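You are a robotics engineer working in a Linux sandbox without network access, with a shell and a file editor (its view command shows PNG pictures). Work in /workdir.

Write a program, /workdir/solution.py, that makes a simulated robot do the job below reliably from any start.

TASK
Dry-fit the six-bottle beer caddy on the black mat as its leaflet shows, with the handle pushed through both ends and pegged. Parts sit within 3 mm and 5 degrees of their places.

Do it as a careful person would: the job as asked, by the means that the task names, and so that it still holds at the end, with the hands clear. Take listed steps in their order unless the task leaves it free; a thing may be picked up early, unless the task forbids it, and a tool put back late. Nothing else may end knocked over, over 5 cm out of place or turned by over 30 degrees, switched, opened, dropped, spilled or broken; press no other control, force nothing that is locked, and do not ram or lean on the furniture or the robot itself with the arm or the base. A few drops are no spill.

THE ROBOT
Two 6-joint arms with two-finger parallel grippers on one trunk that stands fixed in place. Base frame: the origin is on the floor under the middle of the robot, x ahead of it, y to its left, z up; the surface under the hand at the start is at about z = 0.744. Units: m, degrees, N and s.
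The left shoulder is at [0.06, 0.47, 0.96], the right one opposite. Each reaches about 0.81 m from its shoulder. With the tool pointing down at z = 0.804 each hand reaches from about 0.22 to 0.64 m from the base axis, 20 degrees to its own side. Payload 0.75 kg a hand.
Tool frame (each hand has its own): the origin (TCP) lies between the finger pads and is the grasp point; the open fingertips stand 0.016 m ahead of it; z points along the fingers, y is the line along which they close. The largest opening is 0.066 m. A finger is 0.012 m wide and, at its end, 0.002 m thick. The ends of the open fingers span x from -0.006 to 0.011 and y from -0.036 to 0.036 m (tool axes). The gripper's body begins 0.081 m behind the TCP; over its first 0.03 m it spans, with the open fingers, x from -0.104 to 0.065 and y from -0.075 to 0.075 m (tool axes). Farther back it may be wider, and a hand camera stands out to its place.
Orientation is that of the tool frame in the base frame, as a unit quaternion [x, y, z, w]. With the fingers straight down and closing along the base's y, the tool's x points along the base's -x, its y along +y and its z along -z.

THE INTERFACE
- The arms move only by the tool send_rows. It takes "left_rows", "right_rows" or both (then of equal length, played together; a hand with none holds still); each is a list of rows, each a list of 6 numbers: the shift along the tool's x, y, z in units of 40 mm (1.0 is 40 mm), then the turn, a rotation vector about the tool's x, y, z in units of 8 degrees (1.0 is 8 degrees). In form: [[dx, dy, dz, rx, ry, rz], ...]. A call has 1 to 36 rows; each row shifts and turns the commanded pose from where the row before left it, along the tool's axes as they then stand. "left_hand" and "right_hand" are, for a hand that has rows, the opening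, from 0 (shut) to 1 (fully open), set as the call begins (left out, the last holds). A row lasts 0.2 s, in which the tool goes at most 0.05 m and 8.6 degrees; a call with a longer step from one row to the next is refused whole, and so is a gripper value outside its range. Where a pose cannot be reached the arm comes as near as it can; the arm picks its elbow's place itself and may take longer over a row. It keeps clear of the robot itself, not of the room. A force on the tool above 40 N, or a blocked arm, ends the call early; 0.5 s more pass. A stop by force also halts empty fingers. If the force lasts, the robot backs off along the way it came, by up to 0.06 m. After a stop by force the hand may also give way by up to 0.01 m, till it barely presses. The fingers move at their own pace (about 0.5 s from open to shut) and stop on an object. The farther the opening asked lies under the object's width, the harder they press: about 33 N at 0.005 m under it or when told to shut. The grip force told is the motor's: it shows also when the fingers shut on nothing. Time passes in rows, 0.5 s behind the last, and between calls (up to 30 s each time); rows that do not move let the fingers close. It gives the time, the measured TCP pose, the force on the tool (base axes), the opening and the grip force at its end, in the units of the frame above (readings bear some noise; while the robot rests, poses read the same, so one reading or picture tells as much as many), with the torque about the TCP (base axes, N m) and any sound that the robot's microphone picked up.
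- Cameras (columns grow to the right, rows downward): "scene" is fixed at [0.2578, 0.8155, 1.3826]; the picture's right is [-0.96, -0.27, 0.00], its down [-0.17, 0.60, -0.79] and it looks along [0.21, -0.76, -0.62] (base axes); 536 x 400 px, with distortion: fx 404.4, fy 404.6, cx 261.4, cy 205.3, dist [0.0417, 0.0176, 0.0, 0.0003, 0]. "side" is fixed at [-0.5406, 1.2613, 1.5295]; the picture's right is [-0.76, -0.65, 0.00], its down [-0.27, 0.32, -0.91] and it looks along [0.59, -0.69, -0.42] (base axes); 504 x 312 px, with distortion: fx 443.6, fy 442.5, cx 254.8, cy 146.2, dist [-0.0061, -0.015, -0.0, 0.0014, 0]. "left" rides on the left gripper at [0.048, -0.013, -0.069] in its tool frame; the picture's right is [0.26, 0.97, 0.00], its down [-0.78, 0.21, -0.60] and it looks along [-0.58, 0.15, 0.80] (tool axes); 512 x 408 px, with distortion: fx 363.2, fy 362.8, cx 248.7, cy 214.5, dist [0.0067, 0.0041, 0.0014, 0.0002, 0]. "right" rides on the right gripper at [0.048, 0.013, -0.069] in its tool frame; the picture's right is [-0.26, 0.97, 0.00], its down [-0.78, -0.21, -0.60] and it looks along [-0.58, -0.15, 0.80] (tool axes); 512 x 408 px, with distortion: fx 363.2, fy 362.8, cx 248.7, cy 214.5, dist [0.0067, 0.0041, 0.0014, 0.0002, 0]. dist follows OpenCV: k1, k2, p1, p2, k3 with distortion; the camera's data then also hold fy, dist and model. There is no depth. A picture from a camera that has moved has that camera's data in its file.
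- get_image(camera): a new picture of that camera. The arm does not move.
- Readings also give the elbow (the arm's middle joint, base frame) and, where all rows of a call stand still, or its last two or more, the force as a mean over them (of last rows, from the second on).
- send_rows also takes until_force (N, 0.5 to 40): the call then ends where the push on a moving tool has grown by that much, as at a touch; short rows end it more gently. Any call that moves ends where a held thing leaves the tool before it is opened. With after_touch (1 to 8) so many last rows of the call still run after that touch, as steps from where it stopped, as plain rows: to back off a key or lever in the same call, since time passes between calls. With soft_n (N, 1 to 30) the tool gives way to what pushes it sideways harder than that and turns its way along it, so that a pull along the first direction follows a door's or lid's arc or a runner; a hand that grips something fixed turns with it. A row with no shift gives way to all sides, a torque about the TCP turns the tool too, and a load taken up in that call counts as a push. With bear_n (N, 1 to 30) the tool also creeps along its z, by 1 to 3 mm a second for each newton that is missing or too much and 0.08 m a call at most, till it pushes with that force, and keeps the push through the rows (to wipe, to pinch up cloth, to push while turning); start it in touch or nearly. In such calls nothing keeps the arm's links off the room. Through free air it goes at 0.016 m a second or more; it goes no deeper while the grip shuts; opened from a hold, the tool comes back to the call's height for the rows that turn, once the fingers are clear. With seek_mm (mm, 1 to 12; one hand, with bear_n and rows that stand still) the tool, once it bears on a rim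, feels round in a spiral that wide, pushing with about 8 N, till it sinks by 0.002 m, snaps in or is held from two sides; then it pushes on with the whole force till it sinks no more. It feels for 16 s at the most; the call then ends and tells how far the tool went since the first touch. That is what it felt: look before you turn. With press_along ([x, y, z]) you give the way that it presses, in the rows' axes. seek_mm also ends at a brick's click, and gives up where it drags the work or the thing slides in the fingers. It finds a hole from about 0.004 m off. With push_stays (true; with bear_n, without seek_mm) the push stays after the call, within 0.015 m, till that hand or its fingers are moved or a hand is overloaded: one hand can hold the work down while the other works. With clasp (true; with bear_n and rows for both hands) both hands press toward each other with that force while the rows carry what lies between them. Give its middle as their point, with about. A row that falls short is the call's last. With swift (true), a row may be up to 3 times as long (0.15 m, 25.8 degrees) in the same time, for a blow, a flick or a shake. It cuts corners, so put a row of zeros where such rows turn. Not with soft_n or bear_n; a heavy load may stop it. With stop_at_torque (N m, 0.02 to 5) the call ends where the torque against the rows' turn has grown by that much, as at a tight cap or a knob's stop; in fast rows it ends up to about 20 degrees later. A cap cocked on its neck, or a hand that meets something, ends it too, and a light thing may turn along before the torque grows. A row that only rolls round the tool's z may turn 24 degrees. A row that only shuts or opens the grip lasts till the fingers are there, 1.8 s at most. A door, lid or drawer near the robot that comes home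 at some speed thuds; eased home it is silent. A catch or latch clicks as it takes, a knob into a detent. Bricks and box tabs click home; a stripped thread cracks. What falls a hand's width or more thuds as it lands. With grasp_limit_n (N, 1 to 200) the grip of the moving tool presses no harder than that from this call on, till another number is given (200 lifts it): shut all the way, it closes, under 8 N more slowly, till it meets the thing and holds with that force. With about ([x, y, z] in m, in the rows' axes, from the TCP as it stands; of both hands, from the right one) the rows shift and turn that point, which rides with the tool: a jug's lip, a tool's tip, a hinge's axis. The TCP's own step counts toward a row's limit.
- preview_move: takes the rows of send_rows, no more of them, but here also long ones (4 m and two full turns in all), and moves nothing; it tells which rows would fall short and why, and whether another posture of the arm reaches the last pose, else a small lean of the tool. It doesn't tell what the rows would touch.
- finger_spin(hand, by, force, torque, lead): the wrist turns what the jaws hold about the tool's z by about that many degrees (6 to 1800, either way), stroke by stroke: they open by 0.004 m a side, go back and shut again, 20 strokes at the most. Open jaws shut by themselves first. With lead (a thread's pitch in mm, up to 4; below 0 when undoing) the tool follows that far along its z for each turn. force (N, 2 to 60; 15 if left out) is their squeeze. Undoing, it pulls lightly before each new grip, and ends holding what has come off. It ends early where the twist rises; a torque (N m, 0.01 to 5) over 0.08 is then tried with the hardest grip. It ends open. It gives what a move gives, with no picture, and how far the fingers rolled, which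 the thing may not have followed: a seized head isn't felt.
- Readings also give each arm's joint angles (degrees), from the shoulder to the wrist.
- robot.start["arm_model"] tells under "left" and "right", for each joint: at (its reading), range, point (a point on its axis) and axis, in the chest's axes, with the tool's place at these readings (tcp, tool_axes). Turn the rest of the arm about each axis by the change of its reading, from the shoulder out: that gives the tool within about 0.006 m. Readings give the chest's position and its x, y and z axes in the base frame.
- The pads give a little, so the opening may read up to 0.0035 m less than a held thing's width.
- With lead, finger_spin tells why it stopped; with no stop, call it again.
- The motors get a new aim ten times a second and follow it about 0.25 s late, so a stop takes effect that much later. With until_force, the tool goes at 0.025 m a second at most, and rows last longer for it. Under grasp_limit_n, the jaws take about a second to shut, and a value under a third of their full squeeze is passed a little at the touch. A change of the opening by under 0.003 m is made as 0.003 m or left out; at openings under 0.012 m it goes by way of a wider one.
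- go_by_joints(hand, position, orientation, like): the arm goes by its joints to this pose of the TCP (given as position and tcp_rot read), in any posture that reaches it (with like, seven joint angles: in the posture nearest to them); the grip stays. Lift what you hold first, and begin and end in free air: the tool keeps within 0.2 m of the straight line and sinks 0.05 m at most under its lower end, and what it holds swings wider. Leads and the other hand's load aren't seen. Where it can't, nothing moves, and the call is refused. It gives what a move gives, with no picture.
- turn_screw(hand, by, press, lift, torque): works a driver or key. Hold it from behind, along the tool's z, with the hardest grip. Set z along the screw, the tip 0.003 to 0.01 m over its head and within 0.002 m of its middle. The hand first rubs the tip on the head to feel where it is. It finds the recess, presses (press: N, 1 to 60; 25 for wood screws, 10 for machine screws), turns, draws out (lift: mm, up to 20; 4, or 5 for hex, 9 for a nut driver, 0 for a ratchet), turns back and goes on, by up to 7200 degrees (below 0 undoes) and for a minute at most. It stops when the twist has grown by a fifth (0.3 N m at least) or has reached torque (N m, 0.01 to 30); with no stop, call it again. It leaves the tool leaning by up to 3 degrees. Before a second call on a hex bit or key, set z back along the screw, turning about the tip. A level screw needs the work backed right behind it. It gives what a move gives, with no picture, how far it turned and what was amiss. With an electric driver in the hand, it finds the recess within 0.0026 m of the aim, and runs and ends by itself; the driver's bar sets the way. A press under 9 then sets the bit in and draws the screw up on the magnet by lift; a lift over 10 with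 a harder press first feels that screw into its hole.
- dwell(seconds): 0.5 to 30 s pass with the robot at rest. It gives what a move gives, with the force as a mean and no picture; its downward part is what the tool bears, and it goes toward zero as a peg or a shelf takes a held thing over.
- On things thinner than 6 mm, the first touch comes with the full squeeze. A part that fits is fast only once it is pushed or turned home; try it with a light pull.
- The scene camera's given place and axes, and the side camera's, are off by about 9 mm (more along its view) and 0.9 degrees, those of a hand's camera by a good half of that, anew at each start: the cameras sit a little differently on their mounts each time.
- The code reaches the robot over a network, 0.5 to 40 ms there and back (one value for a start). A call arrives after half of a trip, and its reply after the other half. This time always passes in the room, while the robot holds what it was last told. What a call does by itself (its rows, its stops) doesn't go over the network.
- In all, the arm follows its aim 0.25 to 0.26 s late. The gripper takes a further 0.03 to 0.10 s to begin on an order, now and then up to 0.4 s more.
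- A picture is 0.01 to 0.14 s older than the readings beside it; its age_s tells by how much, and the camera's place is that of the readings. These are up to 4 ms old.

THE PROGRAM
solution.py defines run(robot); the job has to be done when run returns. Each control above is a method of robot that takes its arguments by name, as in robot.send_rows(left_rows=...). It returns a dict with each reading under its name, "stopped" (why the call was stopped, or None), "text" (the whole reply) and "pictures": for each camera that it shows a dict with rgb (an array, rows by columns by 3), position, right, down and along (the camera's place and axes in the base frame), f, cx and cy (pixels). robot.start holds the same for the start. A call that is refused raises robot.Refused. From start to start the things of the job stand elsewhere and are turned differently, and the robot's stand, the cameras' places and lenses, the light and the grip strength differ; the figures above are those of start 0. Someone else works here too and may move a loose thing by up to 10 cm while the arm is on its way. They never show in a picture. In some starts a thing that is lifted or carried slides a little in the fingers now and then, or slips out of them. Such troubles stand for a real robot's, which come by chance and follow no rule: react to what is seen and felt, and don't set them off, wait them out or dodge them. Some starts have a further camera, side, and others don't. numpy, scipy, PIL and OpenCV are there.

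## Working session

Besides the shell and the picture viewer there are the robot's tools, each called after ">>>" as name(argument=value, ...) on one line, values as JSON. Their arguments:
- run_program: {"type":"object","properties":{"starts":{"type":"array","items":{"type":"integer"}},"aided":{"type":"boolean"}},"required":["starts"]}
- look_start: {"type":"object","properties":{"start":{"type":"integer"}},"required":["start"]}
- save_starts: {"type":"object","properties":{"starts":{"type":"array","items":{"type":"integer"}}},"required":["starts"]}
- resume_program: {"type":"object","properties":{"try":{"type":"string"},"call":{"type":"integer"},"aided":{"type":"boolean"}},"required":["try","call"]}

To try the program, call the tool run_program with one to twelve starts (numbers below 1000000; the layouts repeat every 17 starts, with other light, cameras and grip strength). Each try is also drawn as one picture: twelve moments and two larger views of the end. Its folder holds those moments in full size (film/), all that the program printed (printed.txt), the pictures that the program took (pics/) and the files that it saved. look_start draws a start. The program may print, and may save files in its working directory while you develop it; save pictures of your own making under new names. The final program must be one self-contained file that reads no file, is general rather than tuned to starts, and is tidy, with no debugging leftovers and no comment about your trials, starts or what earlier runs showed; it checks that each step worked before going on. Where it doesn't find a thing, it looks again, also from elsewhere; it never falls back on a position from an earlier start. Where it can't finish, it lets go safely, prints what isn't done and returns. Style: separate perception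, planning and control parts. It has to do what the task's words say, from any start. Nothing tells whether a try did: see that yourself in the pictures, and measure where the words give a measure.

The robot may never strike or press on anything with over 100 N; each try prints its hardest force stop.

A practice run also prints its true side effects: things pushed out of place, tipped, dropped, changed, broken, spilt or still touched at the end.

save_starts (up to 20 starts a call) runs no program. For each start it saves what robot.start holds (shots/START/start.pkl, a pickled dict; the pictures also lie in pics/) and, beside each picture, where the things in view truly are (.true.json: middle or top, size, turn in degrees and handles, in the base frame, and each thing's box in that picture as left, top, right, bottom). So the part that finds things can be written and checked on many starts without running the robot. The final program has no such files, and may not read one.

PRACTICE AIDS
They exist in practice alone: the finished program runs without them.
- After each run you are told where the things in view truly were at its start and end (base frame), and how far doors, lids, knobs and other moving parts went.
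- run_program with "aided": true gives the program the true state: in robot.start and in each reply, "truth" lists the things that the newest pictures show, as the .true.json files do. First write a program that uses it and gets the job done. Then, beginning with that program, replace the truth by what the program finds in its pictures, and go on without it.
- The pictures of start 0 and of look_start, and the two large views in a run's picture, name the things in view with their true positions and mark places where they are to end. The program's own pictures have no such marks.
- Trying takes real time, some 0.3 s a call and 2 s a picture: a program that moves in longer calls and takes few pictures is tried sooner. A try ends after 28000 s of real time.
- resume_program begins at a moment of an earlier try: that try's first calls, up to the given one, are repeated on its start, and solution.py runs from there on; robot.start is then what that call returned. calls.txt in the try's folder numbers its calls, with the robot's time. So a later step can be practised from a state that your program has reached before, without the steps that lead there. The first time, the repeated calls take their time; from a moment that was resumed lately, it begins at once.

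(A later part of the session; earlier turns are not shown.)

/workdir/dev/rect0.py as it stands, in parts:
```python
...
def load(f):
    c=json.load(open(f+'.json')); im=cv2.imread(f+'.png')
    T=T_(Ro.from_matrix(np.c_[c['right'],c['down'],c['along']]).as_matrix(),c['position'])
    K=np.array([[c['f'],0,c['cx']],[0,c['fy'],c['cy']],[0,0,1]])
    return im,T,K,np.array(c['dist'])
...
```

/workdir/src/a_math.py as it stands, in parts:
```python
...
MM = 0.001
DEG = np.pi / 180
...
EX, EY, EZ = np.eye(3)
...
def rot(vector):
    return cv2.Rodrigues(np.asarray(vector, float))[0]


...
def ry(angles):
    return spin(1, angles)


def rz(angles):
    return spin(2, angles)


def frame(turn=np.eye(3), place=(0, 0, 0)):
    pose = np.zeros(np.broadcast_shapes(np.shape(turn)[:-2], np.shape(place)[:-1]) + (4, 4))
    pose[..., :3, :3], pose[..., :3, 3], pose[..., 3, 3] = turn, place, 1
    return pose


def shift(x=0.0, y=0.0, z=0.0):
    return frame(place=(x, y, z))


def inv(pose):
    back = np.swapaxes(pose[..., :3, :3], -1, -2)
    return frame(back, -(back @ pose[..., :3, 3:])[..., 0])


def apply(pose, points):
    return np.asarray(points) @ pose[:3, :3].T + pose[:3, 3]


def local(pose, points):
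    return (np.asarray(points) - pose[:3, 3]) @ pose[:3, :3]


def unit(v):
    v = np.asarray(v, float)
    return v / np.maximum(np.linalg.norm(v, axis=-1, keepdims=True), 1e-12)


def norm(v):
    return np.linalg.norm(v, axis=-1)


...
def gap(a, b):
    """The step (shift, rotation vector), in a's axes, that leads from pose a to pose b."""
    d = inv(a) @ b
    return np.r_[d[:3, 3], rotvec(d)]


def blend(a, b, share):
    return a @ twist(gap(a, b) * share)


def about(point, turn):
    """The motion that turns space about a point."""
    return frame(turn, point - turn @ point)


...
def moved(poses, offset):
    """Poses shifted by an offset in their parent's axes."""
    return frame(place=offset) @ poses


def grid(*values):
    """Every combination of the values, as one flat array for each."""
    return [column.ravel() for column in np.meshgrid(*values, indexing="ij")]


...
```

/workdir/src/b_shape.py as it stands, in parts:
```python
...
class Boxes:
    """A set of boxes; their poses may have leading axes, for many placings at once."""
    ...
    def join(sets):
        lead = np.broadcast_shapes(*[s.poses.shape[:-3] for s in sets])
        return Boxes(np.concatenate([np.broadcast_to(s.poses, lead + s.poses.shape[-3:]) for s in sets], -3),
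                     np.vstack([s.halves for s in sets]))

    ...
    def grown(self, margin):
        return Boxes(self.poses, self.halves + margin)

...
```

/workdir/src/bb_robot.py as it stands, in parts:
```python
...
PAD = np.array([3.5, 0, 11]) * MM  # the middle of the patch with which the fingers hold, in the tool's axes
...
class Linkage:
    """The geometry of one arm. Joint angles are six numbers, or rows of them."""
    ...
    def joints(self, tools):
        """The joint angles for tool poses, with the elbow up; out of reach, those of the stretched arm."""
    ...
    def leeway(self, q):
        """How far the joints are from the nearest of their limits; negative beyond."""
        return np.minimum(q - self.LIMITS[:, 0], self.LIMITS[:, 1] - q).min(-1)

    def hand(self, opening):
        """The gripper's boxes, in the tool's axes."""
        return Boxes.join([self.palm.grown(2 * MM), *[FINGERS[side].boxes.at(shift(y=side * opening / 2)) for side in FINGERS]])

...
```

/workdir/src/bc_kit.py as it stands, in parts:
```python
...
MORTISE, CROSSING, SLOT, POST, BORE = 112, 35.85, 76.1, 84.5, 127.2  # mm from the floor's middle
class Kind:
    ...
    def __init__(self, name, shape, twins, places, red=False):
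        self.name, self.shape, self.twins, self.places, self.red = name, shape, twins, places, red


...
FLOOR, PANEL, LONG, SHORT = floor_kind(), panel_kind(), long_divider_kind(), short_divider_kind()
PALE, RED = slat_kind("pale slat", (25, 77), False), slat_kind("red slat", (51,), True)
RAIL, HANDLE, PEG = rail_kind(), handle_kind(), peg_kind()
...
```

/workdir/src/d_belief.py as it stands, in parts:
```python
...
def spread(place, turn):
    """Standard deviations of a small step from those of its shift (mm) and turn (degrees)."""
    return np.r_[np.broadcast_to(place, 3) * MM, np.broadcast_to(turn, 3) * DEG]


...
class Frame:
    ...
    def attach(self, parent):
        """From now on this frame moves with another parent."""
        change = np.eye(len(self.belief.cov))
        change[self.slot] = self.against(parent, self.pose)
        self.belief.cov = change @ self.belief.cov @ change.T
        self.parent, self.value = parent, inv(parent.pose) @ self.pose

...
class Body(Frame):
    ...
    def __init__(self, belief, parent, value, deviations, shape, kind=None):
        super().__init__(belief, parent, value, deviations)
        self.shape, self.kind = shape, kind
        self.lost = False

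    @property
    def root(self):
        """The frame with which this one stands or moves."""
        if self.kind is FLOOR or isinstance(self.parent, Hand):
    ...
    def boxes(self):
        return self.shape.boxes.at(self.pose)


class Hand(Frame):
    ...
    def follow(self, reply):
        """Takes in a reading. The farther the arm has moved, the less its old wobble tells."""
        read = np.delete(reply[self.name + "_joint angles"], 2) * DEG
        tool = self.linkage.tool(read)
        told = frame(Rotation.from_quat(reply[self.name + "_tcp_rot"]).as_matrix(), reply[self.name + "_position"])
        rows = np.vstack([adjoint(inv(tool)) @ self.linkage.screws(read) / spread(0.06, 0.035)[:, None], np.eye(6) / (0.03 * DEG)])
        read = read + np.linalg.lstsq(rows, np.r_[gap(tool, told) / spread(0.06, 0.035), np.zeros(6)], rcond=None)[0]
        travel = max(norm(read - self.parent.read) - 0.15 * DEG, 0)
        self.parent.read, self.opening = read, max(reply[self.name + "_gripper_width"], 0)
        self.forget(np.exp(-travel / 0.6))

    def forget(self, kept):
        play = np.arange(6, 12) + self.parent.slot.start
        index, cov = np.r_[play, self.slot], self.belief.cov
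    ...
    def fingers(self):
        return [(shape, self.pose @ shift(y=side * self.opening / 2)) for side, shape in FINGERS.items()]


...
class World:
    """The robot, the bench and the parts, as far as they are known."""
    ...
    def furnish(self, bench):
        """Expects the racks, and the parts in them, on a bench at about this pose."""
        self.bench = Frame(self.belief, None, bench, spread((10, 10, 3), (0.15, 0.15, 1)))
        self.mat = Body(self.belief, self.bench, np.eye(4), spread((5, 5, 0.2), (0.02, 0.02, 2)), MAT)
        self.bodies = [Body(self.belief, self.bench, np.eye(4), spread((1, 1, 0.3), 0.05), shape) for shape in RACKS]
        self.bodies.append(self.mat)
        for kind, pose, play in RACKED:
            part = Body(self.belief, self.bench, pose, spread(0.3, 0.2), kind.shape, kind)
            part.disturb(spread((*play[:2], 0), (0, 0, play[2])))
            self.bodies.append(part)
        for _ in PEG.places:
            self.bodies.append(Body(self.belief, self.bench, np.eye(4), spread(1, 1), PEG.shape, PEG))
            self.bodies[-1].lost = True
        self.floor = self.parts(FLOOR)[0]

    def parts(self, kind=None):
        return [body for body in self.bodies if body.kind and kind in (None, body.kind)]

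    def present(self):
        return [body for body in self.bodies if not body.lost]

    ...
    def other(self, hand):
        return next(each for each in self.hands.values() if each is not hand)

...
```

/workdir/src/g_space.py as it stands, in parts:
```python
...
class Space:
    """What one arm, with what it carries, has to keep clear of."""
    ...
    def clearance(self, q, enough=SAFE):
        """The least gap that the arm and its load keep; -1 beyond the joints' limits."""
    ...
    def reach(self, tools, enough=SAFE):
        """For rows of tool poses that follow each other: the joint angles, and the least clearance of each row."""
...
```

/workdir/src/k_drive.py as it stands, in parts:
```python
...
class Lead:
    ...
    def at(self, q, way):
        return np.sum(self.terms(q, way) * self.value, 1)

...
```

```bash
cd /workdir && python3 - <<'E'
import re
p='src/bc_kit.py';s=open(p).read()
s=s.replace('''        self.name, self.shape, self.twins, self.places, self.red = name, shape, twins, places, red
''','''        self.name, self.shape, self.twins, self.places, self.red = name, shape, np.array(twins), places, red
        volumes = np.prod(2 * shape.boxes.halves, 1)
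        self.weight, self.centre = 9.81 * 560 * volumes.sum(), volumes @ shape.boxes.poses[:, :3, 3] / volumes.sum()
''')
open(p,'w').write(s)
p='src/d_belief.py';s=open(p).read()
s=s.replace('''        self.lost = False

    @property
    def root''','''        self.lost = False
        self.place = None  # where it belongs, in the floor's axes, once it is fitted

    @property
    def root''')
s=s.replace('''        travel = max(norm(read - self.parent.read) - 0.15 * DEG, 0)
        self.parent.read, self.opening = read, max(reply[self.name + "_gripper_width"], 0)
        self.forget(np.exp(-travel / 0.6))

    def forget(self, kept):
''','''        self.opening = max(reply[self.name + "_gripper_width"], 0)
        self.move(read)

    def move(self, read):
        """The farther the arm moves, the less its old wobble tells."""
        kept = np.exp(-max(norm(read - self.parent.read) - 0.15 * DEG, 0) / 0.6)
        self.parent.read = read
''').replace('''"""Takes in a reading. The farther the arm has moved, the less its old wobble tells."""''','''"""Takes in a reading; the tool's pose tells the joint angles more finely than they are given."""''')
s=s.replace('''        self.floor = self.parts(FLOOR)[0]
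''','''        self.floor = self.parts(FLOOR)[0]
        self.floor.place = np.eye(4)
''')
open(p,'w').write(s)
E
cat > src/h_fit.py <<'E'


# ---------------------------------------------------------------- planning: how each part goes in

def offset(point, place, turn=(0, 0, 0)):
    """A turn (degrees) about a point of a part, and then a shift (both mm)."""
    return moved(about(np.array(point) * MM, rot(np.array(turn) * DEG)), np.array(place) * MM)


class Stage:
    """One stroke of a fitting: the part's poses, as offsets from its seat, on the way into one support."""

    def __init__(self, mate, tolerance, path, slack, way=-EZ):
        """tolerance: of the first pose, or None where the joint guides; slack: how short (mm) the stroke may end."""
        self.mate, self.tolerance, self.path, self.slack, self.way = mate, tolerance, path, slack * MM, way


class Fitting:
    """One manner of putting a part into its place."""

    def __init__(self, world, place, mates, entry, stages, cost=0.0, end=0):
        """mates: (support, point of the joint in the seated part's axes); stages: a function of the wiggle (mm);
        end: the end of the part that the hand should keep away from."""
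        self.world, self.place, self.entry, self.stages, self.cost, self.end = world, place, entry, stages, cost, end
        self.mates = [(support, np.array(point) * MM) for support, point in mates]

    def seat(self, mate=0):
        """The part's pose when it sits in its supports as these stand."""
        nominal = self.world.floor.pose @ self.place
        points = np.array([point for _, point in self.mates])
        sockets = np.array([local(nominal, apply(support.pose @ inv(support.place) @ self.place, point))
                            for support, point in self.mates])
        turn = rot(np.cross(unit(points[-1] - points[0]), unit(sockets[-1] - sockets[0])))
        return nominal @ frame(turn, sockets[mate] - turn @ points[mate])

    def outline(self):
        """The part's poses from the entry on, without the wiggles."""
        poses = [self.entry]
        for pose in (pose for stage in self.stages(0) for pose in (stage.path[0], stage.path[-1])):
            count = int(norm(gap(poses[-1], pose) / spread(35, 15)) + 0.9)
            poses += [blend(poses[-1], pose, (k + 1) / count) for k in range(count)] or []
        return self.seat() @ np.array([*poses[:-1], pose])


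def panel_fittings(world, place):
    tip = (0, 0, -16)

    def stages(wiggle):
        lean = (2.5, 0, 0)
        strokes = [(0, 0, 21), (0, 0, 14.5), (0, wiggle, 13.5), (0, -wiggle, 12.5), (0, 0, 9)]
        path = [offset(tip, stroke, lean) for stroke in strokes]
        return [Stage(0, spread((1, 0.35, 2), (1, 1, 0.3)), path, 4),
                Stage(0, None, [path[-1], offset(tip, (0, 0, 6)), offset(tip, (0, 0, -2))], 4)]

    return [Fitting(world, place, [(world.floor, tip)], offset(tip, (0, 0, 45)), stages)]


def long_divider_fittings(world, place):
    """It passes between the end panels askew, and may lean toward the robot until it stands in the groove."""
    foot = (0, 0, 0)

    def fitting(lean, skew_):
        def pose(across, up, turn=0):
            return offset(foot, (0, across, up), (0, 0, turn)) @ offset(foot, (0, 0, 0), (lean, 0, 0))

        def stages(wiggle):
            path = [pose(0, 12, skew_ / 3), pose(0, 11), pose(0, 4.5), pose(wiggle, 3.5), pose(-wiggle, 2.5), pose(0, 0)]
            return [Stage(0, spread((0.6, 0.5, 2), (2, 0.4, 0.4)), path, 5)]

        return Fitting(world, place, [(world.floor, foot)], pose(0, 25, skew_), stages, lean / 10)

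    return [fitting(lean, skew_) for lean in (0, 8, 14, 19, 24) for skew_ in (27, -27)]


def short_divider_fittings(world, place):
    top = (0, 0, 70)

    def stages(wiggle):
        strokes = [(0, 0, 75), (0, 0, 67), (wiggle / 2, wiggle / 2, 66), (-wiggle / 2, -wiggle / 2, 65), (0, 0, 58)]
        path = [offset(top, stroke) for stroke in strokes]
        return [Stage(0, spread((0.8, 0.8, 2), 0.7), path, 6), Stage(0, None, [path[-1], offset(top, (0, 0, -2))], 4)]

    return [Fitting(world, place, [(world.fitted(LONG)[0], top)], offset(top, (0, 0, 100)), stages)]


def panel_mates(world, place, end, height):
    """The joints with both end panels, the one at the given end first."""
    panels = sorted(world.fitted(PANEL), key=lambda panel: -end * panel.place[0, 3])
    return [(panel, (side * MORTISE, 0, height - place[2, 3] / MM)) for panel, side in zip(panels, (end, -end))]


def spanning(end, height, along, first, second, across=0):
    """The offset of a part between the panels whose ends are so much (mm) above the height."""
    return offset((0, 0, 0), (along, across, height + (first + second) / 2), (0, end * (first - second) / (2 * MORTISE) / -DEG, 0))


def slat_fittings(world, place):
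    """One shoulder goes in first and leans its panel outward a little, which makes room for the other."""
    lift = 118 - place[2, 3] / MM

    def fitting(end, drop):
        def stages(wiggle):
            strokes = [(-3, 5, 14), (-3, -11, 6), (0.5 + wiggle, -12, 5), (0.5 + wiggle, -13, -9), (0, -26, -26)]
            path = [spanning(end, lift, end * along, first, second) for along, first, second in strokes]
            return [Stage(0, spread((0.7, 0.7, 2), (1, 0.5, 0.25)), path, 7),
                    Stage(0, None, [path[-1], shift(z=(drop - 1) * MM)], 4)]

        return Fitting(world, place, panel_mates(world, place, end, 100), spanning(end, lift, 0, 25, 30), stages, drop / 15, end)

    return [fitting(end, drop) for end in (1, -1) for drop in (*range(0, int(lift) - 30, 22), lift - 26)]


def rail_fittings(world, place):
    def fitting(end):
        def stages(wiggle):
            first = [(0, 4, 17), (0, -1.5, 12), (wiggle, -2.5, 11), (-wiggle, -3.5, 10), (0, -7, 6)]
            second = [(0, -7, 5), (0, -8, -1.5), (wiggle, -9, -2.5), (-wiggle, -9, -3.5), (0, -11, -9), (0, -16, -16)]
            return [Stage(mate, spread((0.35, 0.8, 2), (1, 0.5, 0.25)),
                          [spanning(end, 15, end * along, a, b) for along, a, b in strokes], 4)
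                    for mate, strokes in enumerate((first, second))]

        return Fitting(world, place, panel_mates(world, place, end, 105), spanning(end, 15, 0, 25, 35), stages, end=end)

    return [fitting(end) for end in (1, -1)]


def handle_fittings(world, place):
    def fitting(end):
        def pose(reached, across=0, up=0):
            return offset((0, 0, 0), (end * (reached - 147.3), across, up + 0.75))

        def stages(wiggle):
            def through(mate, face):
                strokes = [(-5, 0, 0), (1.5, 0, 0), (2, wiggle, wiggle), (2.5, -wiggle, wiggle), (3, -wiggle, -wiggle),
                           (3.5, wiggle, -wiggle), (4, 0, 0), (9, 0, 0)]
                return Stage(mate, spread((2, 0.35, 0.35), 0.6), [pose(face + a, b, c) for a, b, c in strokes], 4, end * EX)

            return [through(0, -118), Stage(0, None, [pose(-109), pose(90)], 8, end * EX), through(1, 106),
                    Stage(1, None, [pose(115), pose(147.3)], 3, end * EX)]

        return Fitting(world, place, panel_mates(world, place, -end, 216.1), pose(-150), stages, end=end)

    return [fitting(end) for end in (1, -1)]


def peg_fittings(world, place):
    tip = (0, 0, -26)

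    def fitting(drop):
        def stages(wiggle):
            strokes = [(0, 0, 30), (0, 0, 24.5), (wiggle, 0, 24), (0, wiggle, 23.5), (-wiggle, 0, 23), (0, -wiggle, 22.5),
                       (0, 0, 22), (0, 0, 17)]
            path = [offset(tip, stroke) for stroke in strokes]
            return [Stage(0, spread((0.3, 0.3, 2), (1.5, 1.5, 30)), path, 4), Stage(0, None, [path[-1], shift(z=drop * MM)], 4)]

        return Fitting(world, place, [(world.fitted(HANDLE)[0], tip)], offset(tip, (0, 0, 55)), stages, drop / 15)

    return [fitting(drop) for drop in (1, 8, 15)]


# The leaflet's steps after the floor: a kind, its fittings, and which of its places are filled, the far ones first.
STEPS = [(PANEL, panel_fittings, (0, 1)), (LONG, long_divider_fittings, (0,)), (SHORT, short_divider_fittings, (0, 1)),
         (PALE, slat_fittings, (0, 1)), (RED, slat_fittings, (0, 1)), (PALE, slat_fittings, (2, 3)),
         (RAIL, rail_fittings, (0, 1)), (HANDLE, handle_fittings, (0,)), (PEG, peg_fittings, (0, 1))]
E
cat > src/i_grip.py <<'E'


# ---------------------------------------------------------------- planning: grips and hand-overs

class Pinch:
    """Grips across one pair of a part's faces, as tool poses in the part's axes. Its twins give further ones."""

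    def __init__(self, kind, axis, width, centres, cost=0.0):
        self.width, self.cost = width * MM, cost
        flips, angles = grid([0, np.pi], np.arange(0, 360, 7.5) * DEG)
        turns = np.roll(np.eye(3), axis - 1, 0) @ rz(flips) @ ry(angles)
        poses = frame(turns, np.array(centres)[:, None] * MM - turns @ PAD).reshape(-1, 4, 4)
        gripper = Linkage("left").hand(self.width + 2 * MM)
        palm = Linkage("left").palm.grown(8 * MM)
        self.poses = poses[Boxes.join([gripper, palm]).at(poses).clearance(kind.shape.boxes, MM) > 0]


def flat(xs, zs):
    return [(x, 0, z) for x in xs for z in zs]


def slat_pinches(kind):
    return [Pinch(kind, 1, 12, flat((0, 18, 55, 75, 97), (0,)) + flat((0, 18, 55, 75), (6,))),
            Pinch(kind, 1, 5.8, flat((114,), (0,)), 0.3), Pinch(kind, 2, 26, flat((0, 50, 95), (0,)), 1)]


PINCHES = {
    PANEL: [Pinch(PANEL, 1, 12, flat((0, 16, 32), (100, 130, 160)) + flat((0, 14), (190,)) + flat((55,), (60, 90))),
            Pinch(PANEL, 0, 55, flat((0,), (214,)), 2)],
    LONG: [Pinch(LONG, 1, 6, flat((0, 12, 23, 49, 62, 78, 95), (66, 50)))],
    SHORT: [Pinch(SHORT, 1, 6, flat((0, 20, 40, 57), (61, 48)))],
    PALE: slat_pinches(PALE), RED: slat_pinches(RED),
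    RAIL: [Pinch(RAIL, 1, 32, flat((0, 40, 80, 105, 122), (0,))),
           Pinch(RAIL, 2, 11, [(x, y, 0) for x in (0, 50, 90, 125) for y in (0, 8)], 0.3)],
    HANDLE: [Pinch(HANDLE, 1, 18, flat((0, 50, 100, 138), (0,))), Pinch(HANDLE, 2, 18, flat((0, 50, 100, 140), (0,)))],
    PEG: [Pinch(PEG, 1, 15, flat((0,), (7, 13, 19))), Pinch(PEG, 1, 8, flat((0,), (-13,)), 1.5)]}
SPARE = 8 * MM  # how much wider than the part the fingers open, at the least


class Hold:
    """One hand's grip on a part."""

    def __init__(self, hand, grip, width, cost=0.0):
        self.hand, self.grip, self.width, self.cost = hand, grip, width, cost
        self.pose = None  # of the part when the hand takes it over from the other
        self.fitting = None


def shortfall(value, enough):
    return np.where(value < 0, np.inf, np.clip(1 - value / enough, 0, 1) ** 2)


def strain(kind, poses, grips):
    """The cost of the twist that a part's weight puts on the fingers."""
    tools = poses @ grips
    lever = poses[..., :3, :3] @ kind.centre + poses[..., :3, 3] - tools[..., :3, 3] - tools[..., :3, :3] @ PAD
    torque = np.einsum("...ji,...j->...i", tools[..., :3, :3], np.cross(lever, -kind.weight * EZ))
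    return np.sum((torque / [0.04, 0.08, 0.08]) ** 2, -1)


class Planner:
    """Chooses how a part gets from where it is into its place."""

    BACK = np.array([12, 30, 55, 85]) * MM
    WAYS = np.array([ry(angle * DEG) @ -EZ for angle in (0, 30, -30, 60, -60)])

    def __init__(self, world, part):
        self.world, self.part, self.kind = world, part, part.kind
        self.rng = np.random.default_rng()

    def space(self, hand, width, others=()):
        return Space(self.world, hand, width + SPARE, ignored=[self.part], others=list(others))

    @staticmethod
    def rate(space, tools):
        """The cost of rows of tool poses that follow each other."""
        q, clear = space.reach(tools, 12 * MM)
        return 4 * shortfall(clear, 12 * MM) + 3 * shortfall(space.linkage.leeway(q).min(-1), 12 * DEG)

    def exits(self, space, tools, grips):
        """For each tool pose the best straight way of the open fingers off the part, and its cost."""
        steps = frame(place=self.WAYS[:, None] * self.BACK[:, None])
        lines = tools[:, None, None] @ steps
        costs = self.rate(space, np.concatenate([np.broadcast_to(tools[:, None, None], lines[:, :, :1].shape), lines], 2))
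        free = space.gripper.at(grips[:, None] @ steps[:, -1]).clearance(self.kind.shape.boxes, 25 * MM)
        costs = costs + 2 * shortfall(free, 25 * MM) + 0.3 * (1 + self.WAYS[:, 2])
        best = np.argmin(costs, 1)
        return lines[np.arange(len(best)), best], costs[np.arange(len(best)), best]

    def options(self, hand, poses, end=0):
        """For each pinch the cost of each twin of each grip, for a part that goes through the poses to where it rests."""
        out = []
        for pinch in PINCHES[self.kind]:
            space, grips = self.space(hand, pinch.width), self.kind.twins[:, None] @ pinch.poses
            costs = pinch.cost + strain(self.kind, poses[-1], grips) + 0.5 * (end * grips[..., 0, 3] > 0.01)
            costs[hand.linkage.leeway(hand.linkage.joints(poses[-1] @ grips)) < 0] = np.inf
            for rows in (poses[-1:], poses):
                good = np.isfinite(costs)
                rated = self.rate(space, rows @ grips[good][:, None])
                costs[good] += rated if rows is poses else np.where(np.isfinite(rated), 0, np.inf)
            out.append(costs)
        return out
E
python3 - <<'E'
p='/workdir/src/d_belief.py';s=open(p).read()
s=s.replace('''    def present(self):''','''    def fitted(self, kind=None):
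        return [part for part in self.parts(kind) if part.place is not None]

    def present(self):''')
open(p,'w').write(s)
E
cat > dev/t5.py <<'E'
t0=__import__('time').time()
exec(open('dev/lib.py').read())
print('load',time.time()-t0,{k.name:[len(p.poses) for p in v] for k,v in PINCHES.items()},{k.name:round(k.weight,2) for k in PINCHES})
st=pickle.load(open('shots/2/start.pkl','rb'))
yaw=float(sys.argv[1]);dy=float(sys.argv[2])
W=World(st);W.furnish(shift(.552,-.002+dy,.74));W.floor.value=W.floor.value@frame(rz(yaw*DEG))
for b,xy in zip(W.parts(PEG),[(.466,.426),(.676,.163)]): b.value=inv(W.bench.pose)@shift(xy[0],xy[1]+dy,.766);b.lost=False
def desc(hand,T,G):
    q=hand.linkage.joints(T);c=apply(G,PAD)/MM
    return 'c%s tilt %.0f head %.0f q%s'%(c.round(0),np.arccos(-T[2,2])/DEG,np.arctan2(T[1,2],T[0,2])/DEG,(q/DEG).round(0))
def best(P,hand,poses,costs):
    k=int(np.argmin([c.min() for c in costs]));i=np.unravel_index(np.argmin(costs[k]),costs[k].shape);G=P.kind.twins[i[0]]@PINCHES[P.kind][k].poses[i[1]]
    return '%.1f n=%d pinch%d %s'%(costs[k][i],sum(np.isfinite(c).sum() for c in costs),k,desc(hand,poses[-1]@G,G)) if np.isfinite(costs[k][i]) else None
for kind,fit,idx in STEPS:
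    for i in idx:
        part=[b for b in W.parts(kind) if b.place is None][0];P=Planner(W,part);t=time.time()
        print('==',kind.name,i)
        for h,H in W.hands.items():
            poses=moved(part.pose,np.array([[0,0,.06],[0,0,.03],[0,0,0]]));b=best(P,H,poses,P.options(H,poses))
            if b: print('   pick',h,b)
        for n,F in enumerate(fit(W,kind.places[i])):
            for h,H in W.hands.items():
                poses=F.outline();b=best(P,H,poses,P.options(H,poses,F.end))
                if b: print('   fit',n,'c%.1f'%F.cost,h,b)
        print('   t',round(time.time()-t,1))
        part.attach(W.floor);part.value=part.place=kind.places[i]
E
python3 dev/t5.py 0 0
```

```text
load 0.6074516773223877 {'end panel': [250, 56], 'long divider': [604], 'short divider': [492], 'pale slat': [484, 42, 178], 'red slat': [484, 42, 178], 'top rail': [296, 422], 'handle': [222, 222], 'peg': [288, 56]} {'end panel': np.float64(2.28), 'long divider': np.float64(0.53), 'short divider': np.float64(0.31), 'pale slat': np.float64(0.57), 'red slat': np.float64(0.57), 'top rail': np.float64(0.5), 'handle': np.float64(0.52), 'peg': np.float64(0.04)}
== end panel 0
   pick right 0.0 n=283 pinch0 c[  0.   0. 190.] tilt 75 head 0 q[  30.    8.  135. -137.   45.  155.]
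   fit 0 c0.0 right 0.0 n=224 pinch0 c[  0.   0. 160.] tilt 75 head 0 q[  51.   37.   93. -104.   51.  129.]
   t 0.0
== end panel 1
   pick right 0.0 n=229 pinch0 c[  0.   0. 190.] tilt 75 head -0 q[  17.    5.  141. -156.   44.  -14.]
   fit 0 c0.0 left 0.0 n=235 pinch0 c[  0.   0. 160.] tilt 75 head 0 q[  51.   37.   92. -103.   51.  128.]
   t 0.0
== long divider 0
   pick left 0.8 n=23 pinch0 c[95.  0. 66.] tilt 60 head -90 q[ 61.  61.  56.  75.  26. -89.]
   pick right 0.0 n=632 pinch0 c[ 0.  0. 66.] tilt 8 head 90 q[ 29.  10. 127.  10.  39. -69.]
   fit 4 c1.4 left 2.5 n=2 pinch0 c[ 0.  0. 66.] tilt 26 head -60 q[ 43.  59.  42.   9.  54. -54.]
   fit 5 c1.4 right 2.4 n=5 pinch0 c[ 0.  0. 66.] tilt 26 head 60 q[ 42.  58.  44.   9.  54. -54.]
   fit 6 c1.9 left 0.7 n=9 pinch0 c[23.  0. 66.] tilt 35 head -61 q[ 44.  56.  51.  15.  40. -60.]
   fit 6 c1.9 right 3.4 n=5 pinch0 c[-12.   0.  66.] tilt 24 head 39 q[ 47.  61.  36.  -3.  58. -45.]
   fit 7 c1.9 left 3.8 n=3 pinch0 c[12.  0. 66.] tilt 24 head -39 q[ 47.  63.  34.  -4.  60. -44.]
   fit 7 c1.9 right 0.6 n=9 pinch0 c[-23.   0.  66.] tilt 35 head 61 q[ 43.  55.  53.  16.  39. -61.]
   fit 8 c2.4 left 0.4 n=10 pinch0 c[12.  0. 66.] tilt 38 head -55 q[ 44.  51.  62.  13.  30. -61.]
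   fit 8 c2.4 right 0.6 n=8 pinch0 c[-49.   0.  66.] tilt 32 head 46 q[ 49.  61.  41.  -2.  46. -45.]
   fit 9 c2.4 left 0.9 n=8 pinch0 c[49.  0. 66.] tilt 32 head -46 q[ 49.  62.  39.  -3.  47. -45.]
   fit 9 c2.4 right 0.4 n=10 pinch0 c[-12.   0.  66.] tilt 38 head 55 q[ 44.  50.  64.  13.  29. -62.]
   t 0.3
== short divider 0
   pick right 0.0 n=356 pinch0 c[ 0.  0. 61.] tilt 52 head 0 q[  43.   32.  112. -102.   34.  134.]
   fit 0 c0.0 left 0.7 n=28 pinch0 c[-57.   0.  61.] tilt 52 head -0 q[ 62.  62.  48. -57.  56.  90.]
   fit 0 c0.0 right 0.0 n=54 pinch0 c[-40.   0.  61.] tilt 38 head -0 q[  53.   49.   66.  -41.   48. -103.]
   t 0.0
== short divider 1
   pick right 0.0 n=369 pinch0 c[ 0.  0. 61.] tilt 52 head 0 q[  36.   28.  121. -118.   32.  146.]
   fit 0 c0.0 left 0.0 n=54 pinch0 c[-40.   0.  61.] tilt 38 head -0 q[  54.   50.   64.  -40.   49. -104.]
   fit 0 c0.0 right 0.5 n=32 pinch0 c[-57.   0.  61.] tilt 52 head -0 q[ 62.  61.  50. -58.  56.  91.]
   t 0.0
== pale slat 0
   pick left 0.4 n=507 pinch0 c[0. 0. 0.] tilt 8 head -0 q[ 31.  28. 111.  -7.  35.  36.]
   t 0.2
== pale slat 1
   pick left 0.4 n=510 pinch0 c[0. 0. 0.] tilt 8 head -180 q[ 22.  32. 103.   4.  52.  20.]
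   fit 0 c0.0 left 5.9 n=1 pinch0 c[-75.   0.   6.] tilt 0 head -90 q[ 44.  58.  46.   0.  77. -46.]
   fit 0 c0.0 right 2.8 n=5 pinch0 c[-18.   0.   6.] tilt 23 head 90 q[ 44.  61.  42.  18.  62. -52.]
   fit 1 c1.5 left 0.3 n=26 pinch0 c[0. 0. 6.] tilt 23 head -90 q[ 43.  56.  48.  18.  62. -53.]
   fit 1 c1.5 right 0.3 n=30 pinch0 c[0. 0. 6.] tilt 23 head 90 q[ 43.  55.  49.  19.  61. -54.]
   fit 2 c2.9 left 0.0 n=42 pinch0 c[0. 0. 0.] tilt 23 head -90 q[ 43.  55.  47.  18.  64. -52.]
   fit 2 c2.9 right 0.0 n=53 pinch0 c[0. 0. 0.] tilt 22 head 90 q[ 43.  54.  48.  18.  63. -53.]
   fit 3 c4.5 left 0.0 n=179 pinch0 c[0. 0. 0.] tilt 23 head -90 q[ 43.  53.  45.  18.  67. -51.]
   fit 3 c4.5 right 0.0 n=208 pinch0 c[0. 0. 0.] tilt 23 head 90 q[ 43.  53.  47.  18.  66. -52.]
   fit 4 c0.0 left 3.1 n=5 pinch0 c[18.  0.  6.] tilt 23 head -90 q[ 45.  62.  40.  18.  63. -51.]
   fit 4 c0.0 right 4.2 n=4 pinch0 c[-18.   0.  -6.] tilt 22 head 90 q[ 44.  62.  43.  18.  61. -52.]
   fit 5 c1.5 left 0.3 n=27 pinch0 c[0. 0. 6.] tilt 23 head -90 q[ 43.  56.  48.  18.  62. -53.]
   fit 5 c1.5 right 0.3 n=29 pinch0 c[0. 0. 6.] tilt 23 head 90 q[ 43.  55.  49.  19.  61. -54.]
   fit 6 c2.9 left 0.0 n=46 pinch0 c[0. 0. 0.] tilt 23 head -90 q[ 43.  55.  47.  18.  64. -52.]
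   fit 6 c2.9 right 0.0 n=45 pinch0 c[0. 0. 0.] tilt 22 head 90 q[ 43.  54.  48.  18.  63. -53.]
   fit 7 c4.5 left 0.0 n=196 pinch0 c[0. 0. 0.] tilt 23 head -90 q[ 43.  53.  45.  18.  67. -51.]
   fit 7 c4.5 right 0.0 n=188 pinch0 c[0. 0. 0.] tilt 23 head 90 q[ 43.  53.  47.  18.  66. -52.]
   t 0.6
== red slat 0
   pick left 0.4 n=273 pinch0 c[0. 0. 0.] tilt 8 head 0 q[40. 34. 98. -7. 42. 46.]
   t 0.2
== red slat 1
   pick left 0.0 n=568 pinch0 c[0. 0. 0.] tilt 8 head 0 q[ 36.  31. 105.  -7.  38.  41.]
   fit 0 c0.0 left 0.1 n=26 pinch0 c[0. 0. 6.] tilt 23 head -90 q[ 43.  56.  48.  18.  62. -53.]
   fit 0 c0.0 right 0.1 n=30 pinch0 c[0. 0. 6.] tilt 23 head 90 q[ 43.  55.  49.  19.  62. -54.]
   fit 1 c1.5 left 0.0 n=44 pinch0 c[0. 0. 6.] tilt 23 head -90 q[ 43.  54.  46.  18.  65. -52.]
   fit 1 c1.5 right 0.0 n=56 pinch0 c[0. 0. 0.] tilt 22 head 90 q[ 43.  54.  48.  18.  63. -53.]
   fit 2 c2.7 left 0.0 n=179 pinch0 c[0. 0. 0.] tilt 23 head -90 q[ 43.  53.  45.  18.  67. -51.]
   fit 2 c2.7 right 0.0 n=208 pinch0 c[0. 0. 0.] tilt 23 head 90 q[ 43.  53.  47.  18.  66. -52.]
   fit 3 c0.0 left 0.1 n=27 pinch0 c[0. 0. 6.] tilt 23 head -90 q[ 43.  56.  48.  18.  62. -53.]
   fit 3 c0.0 right 0.1 n=29 pinch0 c[0. 0. 6.] tilt 23 head 90 q[ 43.  55.  49.  19.  62. -54.]
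   fit 4 c1.5 left 0.0 n=48 pinch0 c[0. 0. 6.] tilt 23 head -90 q[ 43.  54.  46.  18.  65. -52.]
   fit 4 c1.5 right 0.0 n=47 pinch0 c[0. 0. 0.] tilt 22 head 90 q[ 43.  54.  48.  18.  63. -53.]
   fit 5 c2.7 left 0.0 n=196 pinch0 c[0. 0. 0.] tilt 23 head -90 q[ 43.  53.  45.  18.  67. -51.]
   fit 5 c2.7 right 0.0 n=188 pinch0 c[0. 0. 0.] tilt 23 head 90 q[ 43.  53.  47.  18.  66. -52.]
   t 0.5
== pale slat 2
   pick left 0.4 n=376 pinch0 c[0. 0. 6.] tilt 7 head 180 q[ 17.  29. 107.   3.  51.  15.]
   t 0.1
== pale slat 3
   pick left 0.0 n=194 pinch0 c[0. 0. 0.] tilt 8 head 0 q[ 13.  22. 122.  -3.  28.  15.]
   fit 0 c0.0 left 0.0 n=48 pinch0 c[ 0. -0.  6.] tilt 23 head -90 q[ 43.  54.  46.  18.  65. -52.]
   fit 0 c0.0 right 0.0 n=62 pinch0 c[0. 0. 6.] tilt 23 head 90 q[ 43.  53.  47.  18.  65. -52.]
   fit 1 c1.0 left 0.0 n=64 pinch0 c[0. 0. 0.] tilt 23 head -90 q[ 43.  53.  45.  18.  67. -51.]
   fit 1 c1.0 right 0.0 n=89 pinch0 c[0. 0. 0.] tilt 23 head 90 q[ 43.  53.  47.  18.  66. -52.]
   fit 2 c0.0 left 0.0 n=54 pinch0 c[ 0. -0.  6.] tilt 23 head -90 q[ 43.  54.  46.  18.  65. -52.]
   fit 2 c0.0 right 0.0 n=51 pinch0 c[0. 0. 6.] tilt 23 head 90 q[ 43.  53.  47.  18.  65. -52.]
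   fit 3 c1.0 left 0.0 n=79 pinch0 c[0. 0. 0.] tilt 23 head -90 q[ 43.  53.  45.  18.  67. -51.]
   fit 3 c1.0 right 0.0 n=71 pinch0 c[0. 0. 0.] tilt 23 head 90 q[ 43.  53.  47.  18.  66. -52.]
   t 0.3
== top rail 0
   pick left 1.7 n=10 pinch0 c[122.   0.   0.] tilt 45 head -90 q[  30.   39.  106.   80.   38. -127.]
   pick right 1.7 n=10 pinch0 c[-122.    0.   -0.] tilt 45 head 90 q[  30.   39.  107.   80.   39. -128.]
   fit 0 c0.0 left 7.5 n=2 pinch1 c[-125.    8.   -0.] tilt 90 head -68 q[ 17.  63.  65. 117.  60. -46.]
   fit 1 c0.0 right 7.4 n=3 pinch1 c[125.   8.   0.] tilt 90 head 68 q[ 16.  63.  66. 117.  61. -46.]
   t 0.2
== top rail 1
   pick left 0.3 n=230 pinch0 c[0. 0. 0.] tilt 0 head -0 q[ 58.  54.  60.  -0.  66. 148.]
   pick right 0.3 n=232 pinch0 c[0. 0. 0.] tilt 0 head 90 q[ 58.  54.  59.   0.  67. -32.]
   fit 0 c0.0 left 1.1 n=126 pinch0 c[0. 0. 0.] tilt 22 head -90 q[ 44.  50.  51.  18.  64. 128.]
   fit 0 c0.0 right 1.1 n=137 pinch0 c[0. 0. 0.] tilt 38 head 90 q[ 40.  44.  67.  38.  49. -70.]
   fit 1 c0.0 left 1.1 n=135 pinch0 c[0. 0. 0.] tilt 22 head -90 q[ 44.  50.  51.  18.  64. 128.]
   fit 1 c0.0 right 1.1 n=132 pinch0 c[0. 0. 0.] tilt 38 head 90 q[ 40.  44.  67.  38.  49. -70.]
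   t 0.2
== handle 0
   pick left 0.0 n=244 pinch0 c[0. 0. 0.] tilt 0 head 90 q[ 64.  50.  66.  -0.  64. -26.]
   pick right 0.0 n=266 pinch0 c[0. 0. 0.] tilt 0 head 90 q[ 63.  45.  76.   0.  58. 153.]
   fit 0 c0.0 left 0.8 n=82 pinch0 c[-138.    0.    0.] tilt 22 head -90 q[ 27.  45.  37.  20.  87. 118.]
   fit 1 c0.0 right 0.8 n=88 pinch0 c[138.   0.   0.] tilt 22 head 90 q[ 27.  44.  38.  20.  87. 117.]
   t 0.1
== peg 0
   pick left 0.0 n=1790 pinch0 c[0. 0. 7.] tilt 8 head 0 q[  7.  26. 112.  -2.  35.   8.]
   fit 0 c0.1 right 1.2 n=238 pinch0 c[ 0.  0. 19.] tilt 60 head 90 q[ 18.  36.  65.  62.  69. -91.]
   fit 1 c0.5 left 2.6 n=6 pinch0 c[ 0. -0. 19.] tilt 82 head -30 q[ 58.  58.  37. -83.  28.  86.]
   fit 1 c0.5 right 0.1 n=568 pinch0 c[ 0.  0. 19.] tilt 38 head 90 q[ 23.  39.  47.  35.  80. 111.]
   fit 2 c1.0 left 0.7 n=26 pinch0 c[ 0. -0. 19.] tilt 82 head -30 q[ 58.  58.  36. -81.  28.  84.]
   fit 2 c1.0 right 0.0 n=928 pinch0 c[ 0.  0. 19.] tilt 75 head 90 q[  16.   36.   71.   80.   71. -104.]
   t 0.5
== peg 1
   pick left 1.3 n=48 pinch0 c[-0.  0. 19.] tilt 45 head -45 q[ 21.  57.  62.  42.  25. 123.]
   fit 0 c0.1 left 1.2 n=238 pinch0 c[ 0.  0. 19.] tilt 60 head -90 q[ 18.  36.  65.  62.  69. -90.]
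   fit 1 c0.5 left 0.1 n=560 pinch0 c[ 0.  0. 19.] tilt 45 head -90 q[ 21.  37.  54.  43.  74. 105.]
   fit 1 c0.5 right 2.3 n=10 pinch0 c[ 0.  0. 19.] tilt 82 head 30 q[ 58.  57.  40. -86.  27.  89.]
   fit 2 c1.0 left 0.0 n=914 pinch0 c[ 0.  0. 19.] tilt 75 head -90 q[  16.   36.   71.   80.   71. -103.]
   fit 2 c1.0 right 0.4 n=36 pinch0 c[ 0.  0. 19.] tilt 82 head 30 q[ 58.  56.  39. -84.  28.  87.]
   t 0.3
```

```bash
cd /workdir && python3 - <<'E'
p='src/i_grip.py';s=open(p).read()
s=s.replace('''flat((0, 18, 55, 75, 97), (0,)) + flat((0, 18, 55, 75), (6,))),
            Pinch(kind, 1, 5.8, flat((114,), (0,)), 0.3)''','''flat((0, 18, 55, 75, 97), (0,)) + flat((0, 18, 55, 65, 75, 85, 95), (8,))),
            Pinch(kind, 1, 5.8, flat((114, 125.5), (0,)), 0.3)''')
open(p,'w').write(s)
E
for y in 0 -3.5 -8; do echo YAW $y; python3 dev/t5.py $y 0 | awk '/^==/{p=($0~/pale slat 0|pale slat 2|top rail 0|long/)} p' | grep -v pick; done
```

```text
YAW 0
== long divider 0
   fit 4 c1.4 left 2.5 n=2 pinch0 c[ 0.  0. 66.] tilt 26 head -60 q[ 43.  59.  42.   9.  54. -54.]
   fit 5 c1.4 right 2.4 n=5 pinch0 c[ 0.  0. 66.] tilt 26 head 60 q[ 42.  58.  44.   9.  54. -54.]
   fit 6 c1.9 left 0.7 n=9 pinch0 c[23.  0. 66.] tilt 35 head -61 q[ 44.  56.  51.  15.  40. -60.]
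   fit 6 c1.9 right 3.4 n=5 pinch0 c[-12.   0.  66.] tilt 24 head 39 q[ 47.  61.  36.  -3.  58. -45.]
   fit 7 c1.9 left 3.8 n=3 pinch0 c[12.  0. 66.] tilt 24 head -39 q[ 47.  63.  34.  -4.  60. -44.]
   fit 7 c1.9 right 0.6 n=9 pinch0 c[-23.   0.  66.] tilt 35 head 61 q[ 43.  55.  53.  16.  39. -61.]
   fit 8 c2.4 left 0.4 n=10 pinch0 c[12.  0. 66.] tilt 38 head -55 q[ 44.  51.  62.  13.  30. -61.]
   fit 8 c2.4 right 0.6 n=8 pinch0 c[-49.   0.  66.] tilt 32 head 46 q[ 49.  61.  41.  -2.  46. -45.]
   fit 9 c2.4 left 0.9 n=8 pinch0 c[49.  0. 66.] tilt 32 head -46 q[ 49.  62.  39.  -3.  47. -45.]
   fit 9 c2.4 right 0.4 n=10 pinch0 c[-12.   0.  66.] tilt 38 head 55 q[ 44.  50.  64.  13.  29. -62.]
   t 0.3
== pale slat 0
   fit 3 c4.5 left 7.4 n=4 pinch1 c[-126.    0.    0.] tilt 60 head -90 q[16. 67. 37. 63. 70. 86.]
   fit 3 c4.5 right 7.7 n=6 pinch1 c[126.   0.   0.] tilt 60 head 90 q[16. 66. 38. 63. 70. 85.]
   fit 7 c4.5 left 7.9 n=4 pinch1 c[-126.    0.    0.] tilt 60 head -90 q[16. 67. 37. 63. 70. 86.]
   fit 7 c4.5 right 7.2 n=6 pinch1 c[126.   0.   0.] tilt 60 head 90 q[16. 66. 38. 63. 70. 85.]
   t 0.2
== pale slat 2
   fit 0 c0.0 right 8.4 n=2 pinch1 c[126.   0.   0.] tilt 60 head 90 q[16. 68. 37. 63. 69. 84.]
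   fit 1 c1.0 left 7.4 n=4 pinch1 c[-126.    0.    0.] tilt 60 head -90 q[16. 67. 37. 63. 70. 86.]
   fit 1 c1.0 right 7.7 n=6 pinch1 c[126.   0.   0.] tilt 60 head 90 q[16. 66. 38. 63. 70. 85.]
   fit 2 c0.0 right 7.9 n=2 pinch1 c[126.   0.   0.] tilt 60 head 90 q[16. 68. 37. 63. 69. 84.]
   fit 3 c1.0 left 7.9 n=4 pinch1 c[-126.    0.    0.] tilt 60 head -90 q[16. 67. 37. 63. 70. 86.]
   fit 3 c1.0 right 7.2 n=6 pinch1 c[126.   0.   0.] tilt 60 head 90 q[16. 66. 38. 63. 70. 85.]
   t 0.2
== top rail 0
   fit 0 c0.0 left 7.5 n=2 pinch1 c[-125.    8.   -0.] tilt 90 head -68 q[ 17.  63.  65. 117.  60. -46.]
   fit 1 c0.0 right 7.4 n=3 pinch1 c[125.   8.   0.] tilt 90 head 68 q[ 16.  63.  66. 117.  61. -46.]
   t 0.2
YAW -3.5
== long divider 0
   fit 4 c1.4 left 2.7 n=4 pinch0 c[ 0.  0. 66.] tilt 26 head -63 q[ 42.  59.  41.  11.  56. -59.]
   fit 5 c1.4 right 2.4 n=2 pinch0 c[ 0.  0. 66.] tilt 26 head 56 q[ 43.  58.  44.   7.  53. -49.]
   fit 6 c1.9 left 0.5 n=9 pinch0 c[12.  0. 66.] tilt 35 head -64 q[ 42.  54.  55.  20.  40. -68.]
   fit 6 c1.9 right 3.7 n=3 pinch0 c[-12.   0.  66.] tilt 24 head 36 q[ 47.  63.  34.  -5.  60. -40.]
   fit 7 c1.9 left 3.5 n=5 pinch0 c[12.  0. 66.] tilt 24 head -43 q[ 46.  62.  36.  -2.  58. -49.]
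   fit 7 c1.9 right 0.5 n=9 pinch0 c[-12.   0.  66.] tilt 35 head 57 q[ 43.  53.  57.  13.  37. -57.]
   fit 8 c2.4 left 0.4 n=11 pinch0 c[12.  0. 66.] tilt 38 head -58 q[ 43.  51.  62.  18.  31. -69.]
   fit 8 c2.4 right 0.9 n=8 pinch0 c[-49.   0.  66.] tilt 32 head 42 q[ 49.  62.  38.  -5.  48. -40.]
   fit 9 c2.4 left 0.6 n=8 pinch0 c[49.  0. 66.] tilt 32 head -49 q[ 48.  61.  41.   0.  46. -50.]
   fit 9 c2.4 right 0.4 n=10 pinch0 c[-12.   0.  66.] tilt 38 head 51 q[ 45.  51.  63.   8.  29. -54.]
   t 0.3
== pale slat 0
   fit 1 c1.5 right 7.2 n=4 pinch1 c[126.   0.   0.] tilt 60 head 87 q[16. 65. 49. 68. 62. 76.]
   fit 2 c2.9 right 6.3 n=10 pinch1 c[126.   0.   0.] tilt 60 head 87 q[16. 62. 50. 67. 63. 78.]
   fit 3 c4.5 right 5.8 n=14 pinch1 c[126.   0.   0.] tilt 60 head 87 q[16. 60. 51. 66. 64. 80.]
   fit 5 c1.5 right 6.7 n=4 pinch1 c[126.   0.   0.] tilt 60 head 87 q[16. 65. 49. 68. 62. 76.]
   fit 6 c2.9 right 5.8 n=10 pinch1 c[126.   0.   0.] tilt 60 head 87 q[16. 62. 50. 67. 63. 78.]
   fit 7 c4.5 right 5.3 n=14 pinch1 c[126.   0.   0.] tilt 60 head 87 q[16. 60. 51. 66. 64. 80.]
   t 0.3
== pale slat 2
   fit 0 c0.0 right 6.1 n=10 pinch1 c[126.   0.   0.] tilt 60 head 87 q[16. 62. 50. 66. 63. 79.]
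   fit 1 c1.0 right 5.8 n=14 pinch1 c[126.   0.   0.] tilt 60 head 87 q[16. 60. 51. 66. 64. 80.]
   fit 2 c0.0 right 5.6 n=10 pinch1 c[126.   0.   0.] tilt 60 head 87 q[16. 62. 50. 66. 63. 79.]
   fit 3 c1.0 right 5.3 n=14 pinch1 c[126.   0.   0.] tilt 60 head 87 q[16. 60. 51. 66. 64. 80.]
   t 0.2
== top rail 0
   fit 0 c0.0 right 10.0 n=1 pinch1 c[125.   8.   0.] tilt 90 head 79 q[ 14.  67.  57. 104.  70. 144.]
   fit 1 c0.0 right 6.7 n=4 pinch1 c[125.   8.   0.] tilt 90 head 64 q[ 17.  60.  73. 122.  60. -52.]
   t 0.2
YAW -8
== long divider 0
   fit 4 c1.4 left 3.4 n=6 pinch0 c[12.  0. 50.] tilt 26 head -68 q[ 42.  66.  31.  13.  60. -63.]
   fit 5 c1.4 right 2.7 n=3 pinch0 c[ 0.  0. 66.] tilt 26 head 52 q[ 44.  58.  44.   4.  52. -43.]
   fit 6 c1.9 left 0.6 n=9 pinch0 c[12.  0. 66.] tilt 35 head -69 q[ 41.  55.  54.  23.  42. -75.]
   fit 6 c1.9 right 4.3 n=2 pinch0 c[-12.   0.  66.] tilt 24 head 31 q[ 48.  65.  30.  -7.  62. -35.]
   fit 7 c1.9 left 3.3 n=5 pinch0 c[12.  0. 66.] tilt 24 head -47 q[ 46.  61.  38.   1.  58. -55.]
   fit 7 c1.9 right 0.4 n=6 pinch0 c[-12.   0.  66.] tilt 35 head 53 q[ 44.  53.  57.   8.  36. -48.]
   fit 8 c2.4 left 0.4 n=16 pinch0 c[12.  0. 66.] tilt 38 head -63 q[ 42.  51.  62.  23.  33. -78.]
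   fit 8 c2.4 right 1.5 n=4 pinch0 c[-62.   0.  66.] tilt 38 head 47 q[ 49.  62.  40.  -2.  40. -39.]
   fit 9 c2.4 left 0.3 n=11 pinch0 c[49.  0. 66.] tilt 32 head -54 q[ 48.  59.  44.   4.  44. -57.]
   fit 9 c2.4 right 0.4 n=7 pinch0 c[-12.   0.  66.] tilt 38 head 47 q[ 46.  51.  63.   1.  29. -43.]
   t 0.3
== pale slat 0
   fit 0 c0.0 right 6.7 n=2 pinch1 c[126.   0.   0.] tilt 67 head 82 q[  15.   64.   61.   83.   59. -118.]
   fit 1 c1.5 right 5.7 n=8 pinch1 c[126.   0.   0.] tilt 60 head 82 q[16. 59. 62. 73. 56. 71.]
   fit 2 c2.9 right 5.3 n=12 pinch1 c[126.   0.   0.] tilt 68 head 82 q[15. 59. 64. 81. 59. 65.]
   fit 3 c4.5 right 5.0 n=16 pinch1 c[126.   0.   0.] tilt 75 head 82 q[14. 58. 65. 89. 64. 60.]
   fit 4 c0.0 right 6.2 n=2 pinch1 c[126.   0.   0.] tilt 67 head 82 q[  15.   64.   61.   83.   59. -118.]
   fit 5 c1.5 right 5.2 n=8 pinch1 c[126.   0.   0.] tilt 60 head 82 q[16. 59. 62. 73. 56. 71.]
   fit 6 c2.9 right 4.8 n=12 pinch1 c[126.   0.   0.] tilt 68 head 82 q[15. 59. 64. 81. 59. 65.]
   fit 7 c4.5 right 4.5 n=16 pinch1 c[126.   0.   0.] tilt 75 head 82 q[14. 58. 65. 89. 64. 60.]
   t 0.3
== pale slat 2
   fit 0 c0.0 right 5.3 n=14 pinch1 c[126.   0.   0.] tilt 75 head 82 q[  14.   60.   64.   89.   63. -121.]
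   fit 1 c1.0 right 5.0 n=16 pinch1 c[126.   0.   0.] tilt 75 head 82 q[14. 58. 65. 89. 64. 60.]
   fit 2 c0.0 right 4.8 n=14 pinch1 c[126.   0.   0.] tilt 75 head 82 q[  14.   60.   64.   89.   63. -121.]
   fit 3 c1.0 right 4.5 n=16 pinch1 c[126.   0.   0.] tilt 75 head 82 q[14. 58. 65. 89. 64. 60.]
   t 0.2
== top rail 0
   fit 0 c0.0 right 8.1 n=3 pinch1 c[125.   8.   0.] tilt 90 head 75 q[ 14.  62.  68. 110.  68. 136.]
   fit 1 c0.0 right 6.4 n=6 pinch1 c[125.   8.   0.] tilt 90 head 60 q[ 18.  57.  81. 130.  60. -59.]
   t 0.2
```

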